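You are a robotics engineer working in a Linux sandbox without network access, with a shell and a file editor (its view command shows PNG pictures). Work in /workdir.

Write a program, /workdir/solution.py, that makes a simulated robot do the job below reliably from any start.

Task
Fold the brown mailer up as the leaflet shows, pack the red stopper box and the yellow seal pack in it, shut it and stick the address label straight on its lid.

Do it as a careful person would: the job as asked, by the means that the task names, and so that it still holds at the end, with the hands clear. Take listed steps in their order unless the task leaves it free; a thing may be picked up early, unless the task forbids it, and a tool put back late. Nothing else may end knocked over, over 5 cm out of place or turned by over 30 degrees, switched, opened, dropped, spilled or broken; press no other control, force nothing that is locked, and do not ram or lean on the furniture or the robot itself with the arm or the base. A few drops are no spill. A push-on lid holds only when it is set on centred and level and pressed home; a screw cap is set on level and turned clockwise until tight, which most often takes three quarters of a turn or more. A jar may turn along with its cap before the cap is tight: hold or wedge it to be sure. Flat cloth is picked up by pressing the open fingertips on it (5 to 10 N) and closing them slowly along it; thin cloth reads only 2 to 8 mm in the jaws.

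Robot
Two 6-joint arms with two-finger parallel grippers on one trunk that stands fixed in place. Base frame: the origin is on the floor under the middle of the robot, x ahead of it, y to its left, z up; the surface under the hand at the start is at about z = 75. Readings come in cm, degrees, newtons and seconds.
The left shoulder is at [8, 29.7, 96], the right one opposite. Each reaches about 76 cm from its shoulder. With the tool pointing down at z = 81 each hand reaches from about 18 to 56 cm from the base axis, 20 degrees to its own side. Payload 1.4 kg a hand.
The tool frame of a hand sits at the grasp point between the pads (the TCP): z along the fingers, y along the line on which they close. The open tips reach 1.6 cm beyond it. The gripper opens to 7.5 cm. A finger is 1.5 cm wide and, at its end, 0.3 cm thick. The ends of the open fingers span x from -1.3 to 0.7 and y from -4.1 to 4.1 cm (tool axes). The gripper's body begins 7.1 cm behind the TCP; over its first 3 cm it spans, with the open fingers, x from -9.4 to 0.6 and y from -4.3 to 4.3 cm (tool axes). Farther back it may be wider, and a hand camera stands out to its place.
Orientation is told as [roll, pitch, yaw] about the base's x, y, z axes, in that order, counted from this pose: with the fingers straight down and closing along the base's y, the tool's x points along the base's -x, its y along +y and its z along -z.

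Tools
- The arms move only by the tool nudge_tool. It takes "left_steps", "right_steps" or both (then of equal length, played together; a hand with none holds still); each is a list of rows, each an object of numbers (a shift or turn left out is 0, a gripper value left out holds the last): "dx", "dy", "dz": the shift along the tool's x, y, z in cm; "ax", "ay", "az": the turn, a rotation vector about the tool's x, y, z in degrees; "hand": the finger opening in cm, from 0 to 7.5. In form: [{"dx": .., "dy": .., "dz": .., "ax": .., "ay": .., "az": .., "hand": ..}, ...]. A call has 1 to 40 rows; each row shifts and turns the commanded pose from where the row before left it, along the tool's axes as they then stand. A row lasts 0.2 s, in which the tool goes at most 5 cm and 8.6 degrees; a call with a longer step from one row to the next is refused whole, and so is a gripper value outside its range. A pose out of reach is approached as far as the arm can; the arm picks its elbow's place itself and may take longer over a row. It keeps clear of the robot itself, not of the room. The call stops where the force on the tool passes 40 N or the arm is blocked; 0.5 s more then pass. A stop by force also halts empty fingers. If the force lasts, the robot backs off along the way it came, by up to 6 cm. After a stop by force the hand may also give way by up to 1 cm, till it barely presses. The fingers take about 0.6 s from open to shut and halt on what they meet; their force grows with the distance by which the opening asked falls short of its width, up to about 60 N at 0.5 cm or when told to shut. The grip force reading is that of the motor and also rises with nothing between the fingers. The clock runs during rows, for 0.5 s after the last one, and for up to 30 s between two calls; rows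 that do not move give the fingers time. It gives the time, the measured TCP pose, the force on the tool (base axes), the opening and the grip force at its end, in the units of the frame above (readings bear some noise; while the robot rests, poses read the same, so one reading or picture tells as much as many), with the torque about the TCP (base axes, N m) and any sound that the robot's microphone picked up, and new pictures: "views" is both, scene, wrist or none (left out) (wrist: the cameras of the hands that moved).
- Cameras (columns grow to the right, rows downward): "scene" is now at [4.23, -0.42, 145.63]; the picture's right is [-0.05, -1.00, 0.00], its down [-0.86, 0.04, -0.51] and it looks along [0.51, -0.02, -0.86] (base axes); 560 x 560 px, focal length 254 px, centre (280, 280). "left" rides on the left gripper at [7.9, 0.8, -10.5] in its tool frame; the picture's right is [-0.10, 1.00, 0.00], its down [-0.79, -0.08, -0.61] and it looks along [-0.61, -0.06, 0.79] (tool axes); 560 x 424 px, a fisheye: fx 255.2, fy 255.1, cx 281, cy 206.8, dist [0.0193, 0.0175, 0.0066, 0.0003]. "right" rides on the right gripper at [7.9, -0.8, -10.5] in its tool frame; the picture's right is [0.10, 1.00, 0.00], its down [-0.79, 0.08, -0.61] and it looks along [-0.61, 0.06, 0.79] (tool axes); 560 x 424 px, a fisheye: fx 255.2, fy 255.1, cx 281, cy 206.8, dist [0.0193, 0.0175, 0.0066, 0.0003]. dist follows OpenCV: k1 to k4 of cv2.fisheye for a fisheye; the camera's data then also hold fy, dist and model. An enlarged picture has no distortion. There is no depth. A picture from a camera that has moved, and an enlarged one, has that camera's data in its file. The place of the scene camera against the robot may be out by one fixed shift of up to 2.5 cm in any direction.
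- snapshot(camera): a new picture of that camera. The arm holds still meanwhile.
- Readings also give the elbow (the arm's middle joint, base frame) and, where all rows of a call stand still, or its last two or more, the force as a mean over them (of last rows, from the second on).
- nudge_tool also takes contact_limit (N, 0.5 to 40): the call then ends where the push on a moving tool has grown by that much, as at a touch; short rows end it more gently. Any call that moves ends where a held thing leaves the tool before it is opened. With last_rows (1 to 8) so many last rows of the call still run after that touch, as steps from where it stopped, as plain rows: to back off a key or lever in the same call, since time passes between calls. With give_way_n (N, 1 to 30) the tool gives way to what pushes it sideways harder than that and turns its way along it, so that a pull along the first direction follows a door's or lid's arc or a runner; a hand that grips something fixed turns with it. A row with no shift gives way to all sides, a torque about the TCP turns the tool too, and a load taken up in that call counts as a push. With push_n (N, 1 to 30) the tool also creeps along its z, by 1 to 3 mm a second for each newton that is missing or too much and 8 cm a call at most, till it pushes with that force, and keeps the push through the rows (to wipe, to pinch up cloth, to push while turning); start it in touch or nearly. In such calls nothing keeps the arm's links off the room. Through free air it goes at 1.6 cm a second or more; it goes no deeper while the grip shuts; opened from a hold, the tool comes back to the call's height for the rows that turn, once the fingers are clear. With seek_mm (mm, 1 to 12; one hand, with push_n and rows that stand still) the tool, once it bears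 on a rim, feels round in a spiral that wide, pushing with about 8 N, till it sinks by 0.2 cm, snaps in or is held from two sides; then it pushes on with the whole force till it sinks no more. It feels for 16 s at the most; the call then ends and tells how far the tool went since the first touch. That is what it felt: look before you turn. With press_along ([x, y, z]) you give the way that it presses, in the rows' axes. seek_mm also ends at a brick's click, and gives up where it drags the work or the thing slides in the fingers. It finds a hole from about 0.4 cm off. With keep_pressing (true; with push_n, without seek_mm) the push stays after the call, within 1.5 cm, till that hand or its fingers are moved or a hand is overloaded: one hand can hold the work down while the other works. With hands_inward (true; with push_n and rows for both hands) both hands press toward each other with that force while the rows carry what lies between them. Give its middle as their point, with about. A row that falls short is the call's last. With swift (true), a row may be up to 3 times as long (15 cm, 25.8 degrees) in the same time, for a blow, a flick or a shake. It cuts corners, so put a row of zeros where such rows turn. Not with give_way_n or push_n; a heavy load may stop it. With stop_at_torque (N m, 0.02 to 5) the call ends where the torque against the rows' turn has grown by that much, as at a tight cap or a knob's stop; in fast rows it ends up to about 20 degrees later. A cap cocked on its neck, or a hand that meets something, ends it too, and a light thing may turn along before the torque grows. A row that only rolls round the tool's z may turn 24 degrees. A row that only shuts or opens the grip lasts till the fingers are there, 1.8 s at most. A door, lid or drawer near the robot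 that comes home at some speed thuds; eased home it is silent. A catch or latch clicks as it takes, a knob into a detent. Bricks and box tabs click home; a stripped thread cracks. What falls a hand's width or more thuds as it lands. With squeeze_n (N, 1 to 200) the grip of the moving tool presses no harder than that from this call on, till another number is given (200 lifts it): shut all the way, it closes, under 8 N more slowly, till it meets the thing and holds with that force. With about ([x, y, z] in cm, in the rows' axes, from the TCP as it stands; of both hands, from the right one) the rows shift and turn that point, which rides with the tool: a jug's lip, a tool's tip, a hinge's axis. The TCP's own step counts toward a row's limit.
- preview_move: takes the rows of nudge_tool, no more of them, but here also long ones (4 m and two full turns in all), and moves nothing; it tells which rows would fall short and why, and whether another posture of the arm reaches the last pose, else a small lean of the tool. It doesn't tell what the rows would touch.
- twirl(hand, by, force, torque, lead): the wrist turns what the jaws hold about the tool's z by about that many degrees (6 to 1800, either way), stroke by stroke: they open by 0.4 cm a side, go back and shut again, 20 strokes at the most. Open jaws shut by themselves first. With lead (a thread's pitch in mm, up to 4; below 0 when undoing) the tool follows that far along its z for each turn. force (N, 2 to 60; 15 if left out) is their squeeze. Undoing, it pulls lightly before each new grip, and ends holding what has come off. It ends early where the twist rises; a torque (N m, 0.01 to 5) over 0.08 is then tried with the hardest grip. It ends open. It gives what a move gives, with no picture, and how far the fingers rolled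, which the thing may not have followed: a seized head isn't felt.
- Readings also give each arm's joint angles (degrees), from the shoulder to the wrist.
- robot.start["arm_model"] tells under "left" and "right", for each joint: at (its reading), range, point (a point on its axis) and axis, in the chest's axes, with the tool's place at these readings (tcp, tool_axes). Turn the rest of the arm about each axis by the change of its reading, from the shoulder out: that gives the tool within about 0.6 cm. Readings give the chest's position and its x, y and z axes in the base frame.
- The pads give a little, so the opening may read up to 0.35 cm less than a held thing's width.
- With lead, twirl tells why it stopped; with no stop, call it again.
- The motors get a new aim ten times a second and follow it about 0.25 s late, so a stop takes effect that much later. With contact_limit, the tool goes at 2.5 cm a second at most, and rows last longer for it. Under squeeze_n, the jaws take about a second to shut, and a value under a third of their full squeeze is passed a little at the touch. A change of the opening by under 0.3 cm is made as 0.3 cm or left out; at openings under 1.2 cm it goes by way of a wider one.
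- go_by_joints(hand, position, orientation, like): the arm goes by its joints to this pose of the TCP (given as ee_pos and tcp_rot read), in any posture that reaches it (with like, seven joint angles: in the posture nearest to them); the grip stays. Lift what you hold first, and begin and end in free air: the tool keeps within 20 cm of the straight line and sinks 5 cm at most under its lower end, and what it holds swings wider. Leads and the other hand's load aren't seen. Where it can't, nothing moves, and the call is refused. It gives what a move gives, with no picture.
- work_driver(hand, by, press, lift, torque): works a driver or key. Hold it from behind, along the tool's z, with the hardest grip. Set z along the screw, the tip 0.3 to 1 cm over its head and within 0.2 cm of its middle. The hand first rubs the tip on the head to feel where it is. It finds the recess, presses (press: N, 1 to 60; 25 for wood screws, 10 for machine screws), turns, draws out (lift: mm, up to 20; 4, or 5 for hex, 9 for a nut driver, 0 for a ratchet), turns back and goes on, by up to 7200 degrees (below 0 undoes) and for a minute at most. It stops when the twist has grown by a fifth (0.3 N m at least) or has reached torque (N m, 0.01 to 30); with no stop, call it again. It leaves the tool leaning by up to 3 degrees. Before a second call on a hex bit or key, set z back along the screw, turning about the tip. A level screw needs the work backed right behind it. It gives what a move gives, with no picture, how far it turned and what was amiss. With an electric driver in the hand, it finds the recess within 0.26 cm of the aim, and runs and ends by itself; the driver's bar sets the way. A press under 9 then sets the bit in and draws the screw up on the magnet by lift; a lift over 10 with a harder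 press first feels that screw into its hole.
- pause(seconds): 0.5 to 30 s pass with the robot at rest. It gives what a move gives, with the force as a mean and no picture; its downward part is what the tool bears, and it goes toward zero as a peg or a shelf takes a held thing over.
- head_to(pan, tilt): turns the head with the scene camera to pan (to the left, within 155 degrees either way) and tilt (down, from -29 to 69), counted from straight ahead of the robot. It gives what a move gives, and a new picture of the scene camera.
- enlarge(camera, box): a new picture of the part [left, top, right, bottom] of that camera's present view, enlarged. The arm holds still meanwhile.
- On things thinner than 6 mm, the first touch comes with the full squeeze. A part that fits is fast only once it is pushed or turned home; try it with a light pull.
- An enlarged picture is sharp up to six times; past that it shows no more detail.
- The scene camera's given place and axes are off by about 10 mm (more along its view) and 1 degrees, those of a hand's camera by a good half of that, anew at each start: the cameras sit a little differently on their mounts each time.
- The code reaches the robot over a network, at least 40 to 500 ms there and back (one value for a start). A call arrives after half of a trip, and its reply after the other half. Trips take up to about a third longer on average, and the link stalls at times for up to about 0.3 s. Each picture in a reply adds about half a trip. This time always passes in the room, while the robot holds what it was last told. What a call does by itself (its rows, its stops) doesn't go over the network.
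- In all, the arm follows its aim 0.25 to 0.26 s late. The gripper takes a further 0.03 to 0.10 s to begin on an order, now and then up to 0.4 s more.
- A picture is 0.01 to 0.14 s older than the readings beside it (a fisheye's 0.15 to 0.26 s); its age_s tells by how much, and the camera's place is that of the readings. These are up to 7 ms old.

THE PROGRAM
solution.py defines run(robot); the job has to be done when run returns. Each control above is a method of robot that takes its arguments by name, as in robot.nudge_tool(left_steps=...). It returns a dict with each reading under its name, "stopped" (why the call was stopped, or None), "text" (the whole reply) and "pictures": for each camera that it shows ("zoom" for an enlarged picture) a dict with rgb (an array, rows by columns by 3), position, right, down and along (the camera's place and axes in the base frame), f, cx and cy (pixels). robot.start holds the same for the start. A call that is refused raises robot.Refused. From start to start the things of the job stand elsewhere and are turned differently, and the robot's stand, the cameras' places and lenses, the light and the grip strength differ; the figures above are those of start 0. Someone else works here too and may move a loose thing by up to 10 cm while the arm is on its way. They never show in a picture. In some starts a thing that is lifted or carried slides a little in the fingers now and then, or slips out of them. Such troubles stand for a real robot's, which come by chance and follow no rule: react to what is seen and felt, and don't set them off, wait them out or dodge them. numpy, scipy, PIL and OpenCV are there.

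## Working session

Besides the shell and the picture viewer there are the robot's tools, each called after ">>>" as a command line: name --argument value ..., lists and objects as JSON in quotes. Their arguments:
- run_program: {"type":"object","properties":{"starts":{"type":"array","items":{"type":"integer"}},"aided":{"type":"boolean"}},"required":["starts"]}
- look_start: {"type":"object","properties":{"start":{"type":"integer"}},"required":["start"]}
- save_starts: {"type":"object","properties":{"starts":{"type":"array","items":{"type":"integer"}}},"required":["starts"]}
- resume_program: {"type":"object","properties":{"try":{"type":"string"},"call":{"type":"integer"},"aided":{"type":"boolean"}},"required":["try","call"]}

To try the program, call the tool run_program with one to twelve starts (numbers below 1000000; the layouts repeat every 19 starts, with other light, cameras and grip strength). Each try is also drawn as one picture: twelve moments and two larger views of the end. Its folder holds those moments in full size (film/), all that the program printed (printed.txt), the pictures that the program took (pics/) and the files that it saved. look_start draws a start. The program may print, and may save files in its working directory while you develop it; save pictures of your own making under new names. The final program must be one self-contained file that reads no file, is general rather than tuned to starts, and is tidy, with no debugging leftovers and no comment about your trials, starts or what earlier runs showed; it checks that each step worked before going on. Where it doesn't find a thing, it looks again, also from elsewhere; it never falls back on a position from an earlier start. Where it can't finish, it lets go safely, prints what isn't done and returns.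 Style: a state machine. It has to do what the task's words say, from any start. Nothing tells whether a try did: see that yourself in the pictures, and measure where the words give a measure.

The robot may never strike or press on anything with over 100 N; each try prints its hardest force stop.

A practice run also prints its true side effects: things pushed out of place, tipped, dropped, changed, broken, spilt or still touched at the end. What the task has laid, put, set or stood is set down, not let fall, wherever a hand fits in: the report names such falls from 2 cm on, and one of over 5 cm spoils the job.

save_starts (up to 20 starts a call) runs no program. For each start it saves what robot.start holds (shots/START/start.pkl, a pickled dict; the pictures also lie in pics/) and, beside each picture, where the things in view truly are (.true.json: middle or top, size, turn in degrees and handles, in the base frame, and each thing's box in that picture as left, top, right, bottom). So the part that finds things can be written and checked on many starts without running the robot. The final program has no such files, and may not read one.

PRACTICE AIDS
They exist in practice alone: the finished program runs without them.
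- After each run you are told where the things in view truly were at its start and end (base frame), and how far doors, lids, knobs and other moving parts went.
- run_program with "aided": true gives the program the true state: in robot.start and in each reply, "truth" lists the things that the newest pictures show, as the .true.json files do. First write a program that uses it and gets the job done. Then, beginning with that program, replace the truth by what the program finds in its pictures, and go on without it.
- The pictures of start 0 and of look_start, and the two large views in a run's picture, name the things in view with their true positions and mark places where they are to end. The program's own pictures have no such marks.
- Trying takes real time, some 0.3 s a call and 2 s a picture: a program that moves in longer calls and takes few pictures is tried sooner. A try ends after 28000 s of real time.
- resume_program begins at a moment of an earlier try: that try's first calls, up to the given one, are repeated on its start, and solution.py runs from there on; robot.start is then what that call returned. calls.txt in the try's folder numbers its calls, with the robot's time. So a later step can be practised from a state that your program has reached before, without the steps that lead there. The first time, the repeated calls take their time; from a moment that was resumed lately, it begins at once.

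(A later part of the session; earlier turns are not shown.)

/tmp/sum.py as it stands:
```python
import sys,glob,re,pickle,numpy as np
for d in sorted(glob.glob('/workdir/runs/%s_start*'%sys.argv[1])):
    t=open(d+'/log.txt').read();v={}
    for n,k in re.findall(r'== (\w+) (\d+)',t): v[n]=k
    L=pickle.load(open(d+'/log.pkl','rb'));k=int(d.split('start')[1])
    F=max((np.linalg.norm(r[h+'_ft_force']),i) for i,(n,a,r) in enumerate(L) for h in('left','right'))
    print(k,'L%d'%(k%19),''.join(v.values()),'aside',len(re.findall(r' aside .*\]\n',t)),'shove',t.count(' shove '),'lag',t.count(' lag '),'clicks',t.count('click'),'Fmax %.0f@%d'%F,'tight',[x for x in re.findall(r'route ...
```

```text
truly, parts that move: brown mailer right front ear turns from 90 (shut) to 0 (open) degrees: -0 at the start, -0 to 0.3 on the way, 0.3 at the end; brown mailer right lid wing turns from 90 (shut) to 0 (open) degrees: 0 at the start, 0 to 0.4 on the way, 0.4 at the end; brown mailer right back ear turns from 90 (shut) to 0 (open) degrees: 0 at the start, 0 to 0.1 on the way, 0.1 at the end; brown mailer lid turns from 90 (shut) to 0 (open) degrees: -0 at the start, -0 to -0 on the way, 0 at the end; brown mailer back wall turns from 90 (shut) to 0 (open) degrees: -0 at the start, -0 to -0 on the way, -0 at the end; brown mailer right outer wall turns from 90 (shut) to 0 (open) degrees: 0 at the start, 0 to 0.1 on the way, 0 at the end; brown mailer right wall top turns from 90 (shut) to 0 (open) degrees: 0 at the start, 0 to 0.1 on the way, 0.1 at the end; brown mailer front wall turns from 90 (shut) to 0 (open) degrees: 0 at the start, 0 to 0 on the way, 0 at the end
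Trouble in fold_back_ears: found no way to square up the blank
Trouble in fold_back_ears: found no way to square up the blank
Trouble in fold_back_ears: found no way to square up the blank
Trouble in fold_back_ears: found no way to square up the blank
Trouble in fold_back_ears: found no way to square up the blank

start 956: the program ran to its end; ended at 1193 s after 577 calls; force stops 0; side effects: none; picture: runs/047_start956/film.png
truly, at the start (base frame, cm): brown mailer middle [38.5, 2.5, 75.1], turned -85.0 degrees; red stopper box middle [20.7, 21.5, 76.4], turned 98.0 degrees; brown mailer inside top [38.9, 2.6, 75.3], turned -85.0 degrees; yellow seal pack middle [52.5, 33.0, 75.9], turned 44.0 degrees; address label middle [51.2, -23.1, 82.5], turned -101.0 degrees; brown mailer left inner wall middle [36.9, 23.6, 75.1], turned to 0.0 degrees (shut 90.0, open 0.0); brown mailer left wall top middle [37.2, 19.8, 75.1], turned to 0.0 degrees (shut 90.0, open 0.0); brown mailer right front ear middle [29.9, -10.4, 75.1], turned to -0.0 degrees (shut 90.0, open 0.0); brown mailer front wall middle [28.9, 1.8, 75.1], turned to 0.0 degrees (shut 90.0, open 0.0); brown mailer left outer wall middle [37.5, 15.9, 75.1], turned to 0.0 degrees (shut 90.0, open 0.0); brown mailer left front ear middle [28.0, 14.0, 75.1], turned to -0.0 degrees (shut 90.0, open 0.0); brown mailer right outer wall middle [39.6, -10.8, 75.1], turned to 0.0 degrees (shut 90.0, open 0.0); brown mailer left back ear middle [47.1, 15.5, 75.1], turned to 0.0 degrees (shut 90.0, open 0.0); brown mailer right wall top middle [39.9, -14.7, 75.1], turned to 0.0 degrees (shut 90.0, open 0.0); brown mailer right inner wall middle [40.2, -18.5, 75.1], turned to 0.0 degrees (shut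 90.0, open 0.0); brown mailer right back ear middle [49.0, -8.9, 75.1], turned to 0.0 degrees (shut 90.0, open 0.0)
truly, at the end (base frame, cm): brown mailer middle [39.4, 5.3, 75.1], turned -87.0 degrees; red stopper box middle [39.5, 8.6, 76.7], turned 4.0 degrees; brown mailer inside top [39.8, 5.4, 75.3], turned -87.0 degrees; address label middle [40.3, 3.5, 82.2], turned -87.0 degrees; brown mailer left wall top middle [38.9, 14.8, 82.3], turned to 85.7 degrees (shut 90.0, open 0.0); red scrap tray middle [41.5, -57.0, 76.7], turned -90.0 degrees; brown mailer left front ear middle [35.5, 14.7, 78.6], turned to 89.5 degrees (shut 90.0, open 0.0); brown mailer left outer wall middle [38.9, 15.2, 78.7], turned to 89.6 degrees (shut 90.0, open 0.0); brown mailer left inner wall middle [39.0, 14.5, 78.8], turned to 93.7 degrees (shut 90.0, open 0.0); brown mailer left lid wing middle [39.1, 14.1, 79.4], turned to 89.2 degrees (shut 90.0, open 0.0); brown mailer front wall middle [33.2, 5.0, 78.7], turned to 89.3 degrees (shut 90.0, open 0.0); brown mailer tuck flap middle [33.5, 5.0, 78.6], turned to 88.5 degrees (shut 90.0, open 0.0); label feeder middle [55.1, -23.9, 78.7], turned -101.0 degrees; brown mailer lid middle [39.5, 5.3, 82.0], turned to 91.2 degrees (shut 90.0, open 0.0); brown mailer right wall top middle [39.9, -4.2, 82.3], turned to 85.5 degrees (shut 90.0, open 0.0); brown mailer right front ear middle [36.5, -4.3, 78.6], turned to 89.5 degrees (shut 90.0, open 0.0)
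truly, parts that move: brown mailer left inner wall turns from 90 (shut) to 0 (open) degrees: 0 at the start, 0 to 108.1 on the way, 93.7 at the end; brown mailer left wall top turns from 90 (shut) to 0 (open) degrees: 0 at the start, 0 to 99.4 on the way, 85.7 at the end; brown mailer right front ear turns from 90 (shut) to 0 (open) degrees: -0 at the start, -77.2 to 159.3 on the way, 89.5 at the end; brown mailer front wall turns from 90 (shut) to 0 (open) degrees: 0 at the start, 0 to 161.1 on the way, 89.3 at the end; brown mailer left outer wall turns from 90 (shut) to 0 (open) degrees: 0 at the start, -1.1 to 90.3 on the way, 89.6 at the end; brown mailer left front ear turns from 90 (shut) to 0 (open) degrees: -0 at the start, -77.2 to 158.5 on the way, 89.5 at the end; brown mailer right outer wall turns from 90 (shut) to 0 (open) degrees: 0 at the start, -0.3 to 90.4 on the way, 89.6 at the end; brown mailer left back ear turns from 90 (shut) to 0 (open) degrees: 0 at the start, 0 to 172 on the way, 89.5 at the end
Trouble in raise_front_wall: the front wall did not come up
While letting go: a pose was out of reach
Done. The label lies 0 degrees off straight, 0.5 cm from its mark.

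start 965: the program ran to its end; ended at 911 s after 404 calls; force stops 0; side effects: none; picture: runs/047_start965/film.png
truly, at the start (base frame, cm): brown mailer middle [39.4, 16.7, 75.1], turned -61.0 degrees; red stopper box middle [24.4, 46.2, 76.4], turned 148.0 degrees; brown mailer inside top [39.7, 16.9, 75.3], turned -61.0 degrees; yellow seal pack middle [50.8, 46.7, 75.9], turned -82.0 degrees; address label middle [36.4, -29.4, 82.5], turned -95.0 degrees; brown mailer right front ear middle [37.0, 1.3, 75.1], turned to -0.0 degrees (shut 90.0, open 0.0); brown mailer front wall middle [30.9, 11.9, 75.1], turned to 0.0 degrees (shut 90.0, open 0.0); brown mailer left wall top middle [30.9, 31.7, 75.1], turned to 0.0 degrees (shut 90.0, open 0.0); brown mailer left outer wall middle [32.8, 28.3, 75.1], turned to 0.0 degrees (shut 90.0, open 0.0); brown mailer left front ear middle [25.0, 22.6, 75.1], turned to -0.0 degrees (shut 90.0, open 0.0); brown mailer left inner wall middle [29.0, 35.0, 75.1], turned to 0.0 degrees (shut 90.0, open 0.0); brown mailer right outer wall middle [45.9, 5.0, 75.1], turned to 0.0 degrees (shut 90.0, open 0.0); brown mailer left back ear middle [41.7, 32.0, 75.1], turned to 0.0 degrees (shut 90.0, open 0.0); brown mailer right wall top middle [47.8, 1.6, 75.1], turned to 0.0 degrees (shut 90.0, open 0.0); brown mailer right inner wall middle [49.7, -1.7, 75.1], turned to 0.0 degrees (shut 90.0, open 0.0); brown mailer back wall middle [47.8, 21.4, 75.1], turned to -0.0 degrees (shut 90.0, open 0.0)
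truly, at the end (base frame, cm): brown mailer middle [41.8, 7.2, 75.1], turned -84.0 degrees; red stopper box middle [42.0, 10.5, 76.7], turned 11.0 degrees; address label middle [42.8, 5.3, 82.2], turned -86.0 degrees; label feeder middle [40.5, -29.8, 78.7], turned -95.0 degrees; red scrap tray middle [41.5, -52.0, 76.7], turned -90.0 degrees; brown mailer left wall top middle [40.8, 16.7, 82.3], turned to 87.0 degrees (shut 90.0, open 0.0); brown mailer left outer wall middle [40.7, 17.0, 78.7], turned to 89.6 degrees (shut 90.0, open 0.0); brown mailer left inner wall middle [40.8, 16.3, 78.8], turned to 92.4 degrees (shut 90.0, open 0.0); brown mailer front wall middle [35.6, 6.6, 78.7], turned to 89.3 degrees (shut 90.0, open 0.0); brown mailer tuck flap middle [35.9, 6.6, 78.6], turned to 88.5 degrees (shut 90.0, open 0.0); brown mailer lid middle [41.8, 7.2, 82.0], turned to 91.2 degrees (shut 90.0, open 0.0)
truly, parts that move: brown mailer right front ear turns from 90 (shut) to 0 (open) degrees: -0 at the start, -74.7 to 157.1 on the way, 89.5 at the end; brown mailer front wall turns from 90 (shut) to 0 (open) degrees: 0 at the start, 0 to 160.3 on the way, 89.3 at the end; brown mailer left wall top turns from 90 (shut) to 0 (open) degrees: 0 at the start, 0 to 99.5 on the way, 87 at the end; brown mailer left outer wall turns from 90 (shut) to 0 (open) degrees: 0 at the start, -0.5 to 90.3 on the way, 89.6 at the end; brown mailer left front ear turns from 90 (shut) to 0 (open) degrees: -0 at the start, -74.7 to 159 on the way, 89.5 at the end; brown mailer left inner wall turns from 90 (shut) to 0 (open) degrees: 0 at the start, 0 to 110.1 on the way, 92.4 at the end; brown mailer right outer wall turns from 90 (shut) to 0 (open) degrees: 0 at the start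, -0.3 to 90.3 on the way, 89.6 at the end; brown mailer left back ear turns from 90 (shut) to 0 (open) degrees: 0 at the start, 0 to 172 on the way, 89.6 at the end
Done. The label lies 2 degrees off straight, 0.6 cm from its mark.

start 967: the program ran to its end; ended at 878 s after 423 calls; force stops 0; side effects: none; picture: runs/047_start967/film.png
truly, at the start (base frame, cm): brown mailer middle [41.4, -2.8, 75.1], turned -81.0 degrees; red stopper box middle [53.2, 23.1, 76.4], turned -175.0 degrees; brown mailer inside top [41.8, -2.7, 75.3], turned -81.0 degrees; yellow seal pack middle [75.7, 12.2, 75.9], turned -44.0 degrees; address label middle [59.4, -33.2, 82.5], turned -107.0 degrees; brown mailer right front ear middle [33.9, -16.4, 75.1], turned to -0.0 degrees (shut 90.0, open 0.0); brown mailer front wall middle [31.9, -4.3, 75.1], turned to 0.0 degrees (shut 90.0, open 0.0); brown mailer right outer wall middle [43.5, -16.0, 75.1], turned to 0.0 degrees (shut 90.0, open 0.0); brown mailer right wall top middle [44.1, -19.8, 75.1], turned to 0.0 degrees (shut 90.0, open 0.0); brown mailer right inner wall middle [44.7, -23.6, 75.1], turned to 0.0 degrees (shut 90.0, open 0.0); brown mailer left front ear middle [30.1, 7.9, 75.1], turned to -0.0 degrees (shut 90.0, open 0.0); brown mailer right back ear middle [52.8, -13.4, 75.1], turned to 0.0 degrees (shut 90.0, open 0.0); brown mailer back wall middle [51.0, -1.3, 75.1], turned to -0.0 degrees (shut 90.0, open 0.0); brown mailer left outer wall middle [39.4, 10.5, 75.1], turned to 0.0 degrees (shut 90.0, open 0.0); brown mailer left inner wall middle [38.2, 18.1, 75.1], turned to 0.0 degrees (shut 90.0, open 0.0); brown mailer left wall top middle [38.8, 14.3, 75.1], turned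 to 0.0 degrees (shut 90.0, open 0.0)
truly, at the end (base frame, cm): brown mailer middle [42.7, 7.8, 75.1], turned -88.0 degrees; red stopper box middle [43.4, 11.2, 76.7], turned 178.0 degrees; address label middle [43.2, 5.9, 82.2], turned -88.0 degrees; brown mailer left wall top middle [42.4, 17.3, 82.3], turned to 84.4 degrees (shut 90.0, open 0.0); brown mailer left outer wall middle [42.4, 17.6, 78.7], turned to 89.6 degrees (shut 90.0, open 0.0); brown mailer left inner wall middle [42.4, 16.9, 78.8], turned to 95.0 degrees (shut 90.0, open 0.0); brown mailer left lid wing middle [42.5, 16.5, 79.4], turned to 89.2 degrees (shut 90.0, open 0.0); brown mailer front wall middle [36.5, 7.5, 78.7], turned to 89.3 degrees (shut 90.0, open 0.0); brown mailer tuck flap middle [36.8, 7.6, 78.6], turned to 88.4 degrees (shut 90.0, open 0.0); brown mailer lid middle [42.8, 7.8, 82.0], turned to 91.2 degrees (shut 90.0, open 0.0)
truly, parts that move: brown mailer right front ear turns from 90 (shut) to 0 (open) degrees: -0 at the start, -76.4 to 158.7 on the way, 89.5 at the end; brown mailer front wall turns from 90 (shut) to 0 (open) degrees: 0 at the start, 0 to 160.8 on the way, 89.3 at the end; brown mailer right outer wall turns from 90 (shut) to 0 (open) degrees: 0 at the start, -0.3 to 90.3 on the way, 89.6 at the end; brown mailer right wall top turns from 90 (shut) to 0 (open) degrees: 0 at the start, 0 to 99.5 on the way, 89.8 at the end; brown mailer right inner wall turns from 90 (shut) to 0 (open) degrees: 0 at the start, 0 to 106.8 on the way, 89.6 at the end; brown mailer left front ear turns from 90 (shut) to 0 (open) degrees: -0 at the start, -76.4 to 158.9 on the way, 89.5 at the end; brown mailer right back ear turns from 90 (shut) to 0 (open) degrees: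 0 at the start, 0 to 172 on the way, 89.6 at the end; brown mailer back wall turns from 90 (shut) to 0 (open) degrees: -0 at the start, -0.9 to 91.1 on the way, 91 at the end
Trouble in fold_back_ears: the yellow seal pack has been moved
Done. The label lies 0 degrees off straight, 0.2 cm from its mark.
```

```bash
cd /workdir/dev; python /tmp/sum.py 047 2>&1 | head -80; wc -l fin/*.py
```

```text
769 L9 132322422 aside 2 shove 0 lag 6 clicks 4 Fmax 20@105 tight [] ['-0.83 -0.55 -5.75 0.83'] ['0.61 0.08 0.15 0.99'] T 0
950 L0 132322422 aside 0 shove 0 lag 6 clicks 4 Fmax 19@92 tight [] ['-0.74 -0.32 -2.07 0.89'] ['0.28 -0.03 1.41 0.98'] T 1
953 L3 16 aside 1 shove 1 lag 0 clicks 0 Fmax 9@50 tight [] [] [] T 5
955 L5 132322322 aside 2 shove 0 lag 6 clicks 4 Fmax 20@119 tight [] ['-1.17 -0.52 3.77 0.87'] ['0.47 -0.00 0.29 0.96'] T 0
956 L6 143322422 aside 1 shove 0 lag 6 clicks 4 Fmax 21@187 tight [] ['-0.80 -0.41 2.00 0.86'] ['0.49 -0.09 0.16 0.98'] T 1
958 L8 142322422 aside 1 shove 1 lag 6 clicks 4 Fmax 19@120 tight [] ['0.40 -0.86 -10.46 0.87'] ['1.04 -0.05 -0.25 0.98'] T 0
962 L12 19232234 aside 3 shove 6 lag 4 clicks 4 Fmax 25@37 tight [] [] [] T 5
963 L13 142322322 aside 1 shove 0 lag 6 clicks 4 Fmax 21@119 tight [] ['-1.11 -0.91 2.23 0.85'] ['0.51 0.12 0.65 0.96'] T 0
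964 L14 132322322 aside 2 shove 0 lag 6 clicks 4 Fmax 21@116 tight [] ['-1.11 -0.17 1.95 0.84'] ['0.28 -0.15 -0.01 0.97'] T 0
965 L15 142322422 aside 1 shove 1 lag 6 clicks 4 Fmax 21@119 tight [] ['-1.78 -0.04 6.03 0.85'] ['0.54 -0.25 -1.84 0.97'] T 0
966 L16 142322322 aside 1 shove 1 lag 6 clicks 4 Fmax 19@119 tight [] ['-1.04 -0.82 2.64 0.86'] ['0.38 0.05 0.50 0.97'] T 0
967 L17 152322422 aside 3 shove 0 lag 6 clicks 4 Fmax 19@133 tight [] ['-1.10 -0.68 1.74 0.85'] ['0.14 -0.09 0.37 0.98'] T 1
   338 fin/a_core.py
   239 fin/b_shape.py
   217 fin/c_arms.py
   294 fin/d_plan.py
   390 fin/e_eyes.py
   429 fin/f_moves.py
   848 fin/g_job.py
    35 fin/z_dev.py
    42 fin/z_run.py
  2832 total
```

```bash
cd /workdir/dev; cat fin/d_plan.py
```

```text
# ---- Planning where and how to work ----

class Side:
    """The mailer's axes as one hand sees them: u toward the lid, w toward that hand's side, and z up."""

    def __init__(self, hand, origin, M):
        self.hand, self.sign, self.origin, self.M = hand, SIDE[hand], origin, M

    @classmethod
    def of(cls, hand, place):
        return cls(hand, vec(place[0], place[1], TABLE), turn(EZ, place[2]))

    def along(self, u, w, z):
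        return self.M @ vec(u, self.sign * w, z)

    def at(self, u, w, z):
        return self.origin + self.along(u, w, z)

    def local(self, p):
        return (p - self.origin) @ self.M * vec(1, self.sign, 1)

    def tool(self, yaw=0, out=0, back=0, swing=0):
        """Tool axes: turned by yaw, with the hand leaning out to its side and back toward the robot."""
        s = self.sign
        return self.M @ turn(EX, -s * out) @ turn(EY, -back) @ turn(EX, -s * swing) @ turn(EZ, -s * yaw) @ DOWN

    def finger(self, which, opening):
        """A fingertip in tool axes: -1 is the inner or near finger, 1 the outer or far one, 0 the middle."""
        return TIP + vec(0, self.sign * which * opening / 2, 0)

    def tip(self, spot, lean, opening=0, finger=0, force=None):
        """The pose that has a fingertip at spot and, if a force is given, pushes there with it."""
        point, R = self.at(*spot), self.tool(*lean)
        pose = Pose(point - R @ self.finger(finger, opening), R, opening)
        return pose if force is None else pushing(self.hand, pose, self.along(*force), point)


def put(points, place):
    """Points given in the mailer's axes, in the room."""
    return points @ turn(EZ, place[2]).T + vec(place[0], place[1], TABLE)


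def carried(pose, start, goal):
    """The pose of a hand that holds the mailer, once that has gone from one place to another."""
    return shifted(swung(pose, vec(*start[:2], 0), turn(EZ, goal[2] - start[2])), vec(*(goal - start)[:2], 0))


def between(start, goal):
    count = max(np.linalg.norm((goal - start)[:2]) / 2.5, abs(goal[2] - start[2]) / 6)
    return np.linspace(start, goal, int(count) + 2)


def card_points(angles):
    """Points all over the mailer, in its own axes."""
    placed = placements(np.zeros(3), np.eye(3), angles)
    return np.vstack([FILLED[name] @ R.T + t for name, (R, t) in placed.items()])


def near(place, goal, slack):
    return (np.abs(place - goal) < slack).all()


def sweep(card, places):
    """Points all over the room that the mailer passes on its way through the places."""
    return np.vstack([put(card, place) for a, b in zip(places, places[1:]) for place in between(a, b)])


Need = namedtuple("Need", "hand poses other", defaults=((),))
STATIONS = np.array(list(itertools.product(range(28, 51), range(-10, 19), (0, 5, -5, 10, -10))), float)
SPARES = ((6, 0.5), (3, -0.2), (0, -1.2))  # roomy to tight: degrees to a joint's limit, cm to the robot's body
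ARM_GAP, CLEAR_OF_BODY = 0.5, 0.9


class Room:
    """The table's outline, and points on the things that must stay where they are."""

    def __init__(self, arms, outline, fixed):
        self.arms, self.outline, self.fixed, self.tree = arms, np.float32(outline), fixed, cKDTree(fixed)

    def inside(self, p):
        """How far a point lies within the table's edge."""
        return cv2.pointPolygonTest(self.outline, (float(p[0]), float(p[1])), True)

    def clearance(self, centres, radii=0.0):
        return (self.tree.query(centres, distance_upper_bound=10)[0] - radii).min()

    def takes(self, card, place, margin=2.0):
        """Whether the mailer lies firmly on the table there, clear of the other things."""
        return self.inside(put(vec(3, 0, 0), place)) > 6 and self.clearance(put(card, place)) > margin

    def admits(self, hand, pose, margin=1.0, spare=(4, -0.3)):
        return all(np.greater(self.arms.spare(hand, pose), spare)) and self.clearance(*pose_balls(hand, pose)) > margin

    def allows(self, needs, spare=(4, -0.3)):
        """Whether each hand can take its poses while the other one stands at the last of its own."""
        checks = [(hand, pose) for hand, poses, _ in needs for pose in poses]
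        checks += [(OTHER[hand], pose) for hand, _, other in needs for pose in other]
        return (all(self.arms.joints(hand, pose)[1] > spare[0] for hand, pose in checks)
                and all(self.admits(hand, pose, 1, spare) for hand, pose in checks)
                and all(gaps(pose_balls(hand, pose), pose_balls(OTHER[hand], other[-1])).min() > ARM_GAP
                        for hand, poses, other in needs if other for pose in poses))

    def choose(self, ways, needs, place):
        """The first of the ways to do a step whose needs are met at place; one with room to spare if there is any."""
        return next((way for spare in SPARES for way in ways if self.allows(needs(*way, place), spare)), None)

    def station(self, wish, card, needs, ways=((),)):
        """The place nearest the wish where the mailer has room and the needs of one of the ways are met."""
        nearest = STATIONS[np.argsort(np.linalg.norm((STATIONS - wish) * (1, 1, 0.5), axis=1), kind="stable")]
        free = (place for place in nearest[:1200] if self.takes(card, place, 1.5))
        for spare, count, places in zip(SPARES, (250, 800, 1200), itertools.tee(free, len(SPARES))):
            for place in itertools.islice(places, count):
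                if any(self.allows(needs(*way, place), spare) for way in ways):
                    return place
        raise Trouble("found no room to work on the mailer")

    def path(self, card, start, goal, hand, grip):
        """Places through which the hand, gripping the mailer at start, brings it to goal past the fixed things."""
        middle, best = (start + goal) / 2, (-np.inf, None)
        for shift in sorted(itertools.product(range(-8, 9, 2), range(-8, 9, 2), (0,)), key=np.linalg.norm):
            via = middle + shift
            in_reach = self.admits(hand, carried(grip, start, via))
            room = self.clearance(sweep(card, [start, via, goal])) if in_reach else -1
            best = max(best, (room, [via, goal]), key=lambda choice: choice[0])
            if room > min(1.4, self.clearance(put(card, start)) - 0.1):
                break
        return best[1]


FLAT = card_points({})[::3]
LOW_CORNER = vec(0.6, 0, 1.6)
NOTCHES = {"wing": (13.75, 11.2, 0.3, 0.95), "back": (6.9, 15.6, 0.7, 0.7),
           "front": (-6.9, 15.6, -0.7, 0.7), "tuck": (25.3, 8.7, 0.57, 0.82)}
FACING = (("back", "front"), ("tuck", "front"), ("wing", "front"), ("wing", "wing"))
PEG_PAIRS = list(dict.fromkeys(((a, s), (b, -s)) for pair in FACING for a, b in (pair, pair[::-1]) for s in (1, -1)))


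def peg_spot(peg, place, out=0.0):
    """Where a fingertip stands in a notch of the flat blank's outline, or that far out of it."""
    (u, v, du, dv), s = NOTCHES[peg[0]], peg[1]
    return put(vec(u + du * out, s * (v + dv * out), 0), place)


def peg_pose(hand, spot):
    """The shut hand with its tip on spot, leaning away from its shoulder no more than its reach needs."""
    away = spot - vec(6, 30 * SIDE[hand], spot[2])
    lean = np.interp(np.linalg.norm(away), (22, 30, 44, 70), (-10, 0, 0, 57))
    R = turn(EZ, heading(away)) @ turn(EY, -lean) @ DOWN
    return Pose(spot - R @ LOW_CORNER, R, 0)


def pegs_fit(room, pair, place, margin, out=0.0):
    poses = {}
    for hand, peg in zip(SIDE, pair):
        spot = peg_spot(peg, place, out)
        poses[hand] = peg_pose(hand, spot)
        if room.inside(spot) < 2 or poses[hand].R[2, 2] > -0.72 or not room.admits(hand, poses[hand], 1.5, (7, 0)):
            return False
    balls = (arm_balls(hand, room.arms.joints(hand, pose)[0], 0) for hand, pose in poses.items())
    return room_between(*balls).min() > 2 and room.takes(FLAT, place, margin)


def shoves(room, start, goal):
    """Strokes (a pair of notches and a place) that bring the flat blank from start to goal, or nearer to it."""
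    margin = min(2, *(room.clearance(put(FLAT, place)) - 0.1 for place in (start, goal)))

    def reached(place, pair, target):
        """How far toward target one stroke gets."""
        last = None
        if pegs_fit(room, pair, place, 0, 2.5):
            for step in between(place, target)[1:]:
                if not pegs_fit(room, pair, step, margin):
                    break
                last = step
        return last

    def finish(place):
        return next(([(pair, goal)] for pair in PEG_PAIRS if np.array_equal(reached(place, pair, goal), goal)), None)

    chance, tree, found = np.random.default_rng(0), [(start, [])], finish(start)
    for attempt in range(1500):
        if found and (len(found) < 3 or attempt > 600):
            break
        place, strokes = min((tree[i] for i in chance.integers(len(tree), size=2)),
                             key=lambda node: abs(node[0][2] - goal[2]) + 35 * len(node[1]))
        pair = PEG_PAIRS[chance.integers(len(PEG_PAIRS))]
        target = vec(chance.uniform(28, 48), chance.uniform(-10, 16), chance.normal(place[2], 15))
        target[2] += chance.random() * (goal[2] - place[2])
        end = reached(place, pair, target)
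        if end is not None and (not found or len(strokes) + 2 < len(found)):
            tree.append((end, strokes + [(pair, end)]))
            last = finish(end)
            found = tree[-1][1] + last if last else found
    found = found or min(tree, key=lambda node: np.linalg.norm((node[0] - goal) * (1, 1, 0.3)))[1]
    if not found:
        raise Trouble("found no way to square up the blank")
    return found


SIZES = {"yellow seal pack": (9.5, 5.2, 1.8), "red stopper box": (7.5, 5.6, 2.8)}
LABEL = (8.5, 6.0, 0.0)
FEEDER = (12.0, 12.0, 7.5)
HOVER = 4.5 * EZ
Item = namedtuple("Item", "place size")
Grasp = namedtuple("Grasp", "lean back askew roll end")
GRASPS = sorted(itertools.starmap(Grasp, itertools.product(
    (30, 24, 38, 12, 0, -12, 45, 52), (0, 1, 2, 3), (0, 12, -12, 17, -17, 22, -22), (0, 10, -10), (0, 180))),
    key=lambda g: abs(g.lean - 30) / 10 + abs(g.askew) / 8 + abs(g.roll) / 4 + g.back ** 2 / 2.5)
PACKING = [g for g in GRASPS if 22 < g.lean < 42 and g.back == g.roll == 0 and abs(g.askew) < 15]


def corners(size, base=0.0):
    """The corners of a block about the middle of its underside."""
    return np.array(list(itertools.product((-0.5, 0.5), (-0.5, 0.5), (0, 1)))) * size + EZ * base


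def item_points(item):
    return block_points(item.place, item.place[2], item.size)


def taking(grasp, place):
    """The open hand round an item that lies at place."""
    M = turn(EZ, place[2] + grasp.end)
    R = M @ turn(EZ, grasp.askew) @ turn(EY, -grasp.lean) @ turn(EX, grasp.roll) @ DOWN
    tip = put(EZ * (0.8 + 3.3 * abs(np.sin(np.radians(grasp.roll)))), place) - grasp.back * M[:, 0]
    return Pose(tip - R @ TIP, R, 7.5)


def setting(grasp, place, height=0.0):
    """The shut hand that has the item, squared by the jaws, at place and that high over the table."""
    pose = taking(grasp._replace(askew=0, roll=0, end=0), place)
    return opened(shifted(pose, EZ * (height + 3.3 * abs(np.sin(np.radians(grasp.roll))))), 0)


def straddles(pose, item):
    """Whether the open fingers lie on both sides of the item, and cover enough of each."""
    length, width, height = item.size
    grid = np.mgrid[-length / 2:length / 2:0.25, 0:1, 0.1:height:0.25].reshape(3, -1).T
    for s in (1, -1):
        x, y, z = ((put(grid + EY * s * width / 2, item.place) - pose.p) @ pose.R).T
        covered = (z < 1.6) & (x < 0.6) & (x > z - 2.2)
        if covered.sum() < 20 or np.abs(y[covered]).max() > 3.45:
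            return False
    return True


def find_grasp(room, item, points, choices, hands=("left",), doubt=-2.5):
    """The first hand and grasp that take the item without meeting any of the points.

    Where the arm would come near the robot's body, though less near than doubt, the robot is asked.
    """
    tree = cKDTree(points[points[:, 2] > TABLE + 0.7])
    for joints, hand, grasp in itertools.product((5, 2.5), hands, choices):
        pose = taking(grasp, item.place)
        if not (all(room.admits(hand, p, 0.5, (joints, doubt)) for p in (pose, shifted(pose, HOVER)))
                and straddles(pose, item)):
            continue
        centres, radii = pose_balls(hand, pose)
        if (tree.query(centres)[0] - radii).min() > -0.1:
            body = room.arms.spare(hand, pose)[1]
            if body > CLEAR_OF_BODY or room.arms.may_descend(hand, pose):
                return hand, grasp
            doubt = min(body + 0.2, CLEAR_OF_BODY)
    return None


def spare_places(room, item, hand, grasp, busy, points):
    """Places off the busy points where the item can be set down and taken for packing, roomy and near ones first."""
    tree, here = cKDTree(busy[:, :2]), item.place[:2]
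    spots = sorted(itertools.product(np.arange(25, 68, 1.5), np.arange(14, 50, 1.5)),
                   key=lambda spot: np.linalg.norm(spot - here))
    for margin, spot in itertools.product((4, 2.5, 1.2), spots):
        if room.inside(spot) < 3 + margin / 2 or tree.query(spot)[0] < margin + 2.5:
            continue
        for yaw in heading(spot - vec(6, 30)) + vec(0, 20, -20, 40, -40):
            there = Item(vec(*spot, yaw), item.size)
            rim = item_points(there)
            if (tree.query(rim[:, :2])[0].min() > margin and room.clearance(rim) > 3
                    and all(room.admits(hand, setting(grasp, there.place, z), 1, (6, CLEAR_OF_BODY)) for z in (0, 6))
                    and find_grasp(room, there, points, PACKING[:1], doubt=CLEAR_OF_BODY)):
                yield there
                break


def spare_place(room, item, other, choice, busy, box):
    """A spare place for the item, if possible one that leaves another for the other item."""
    def leaves_room(there):
        taken = item_points(there)
        return any(spare_places(room, other, "left", PACKING[0], np.vstack([busy, taken]), np.vstack([box, taken])))

    taken = item_points(other)
    places = spare_places(room, item, *choice, np.vstack([busy, taken]), np.vstack([box, taken]))
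    first = next(places, None)
    return first and next(filter(leaves_room, itertools.chain([first], itertools.islice(places, 40))), first)
```

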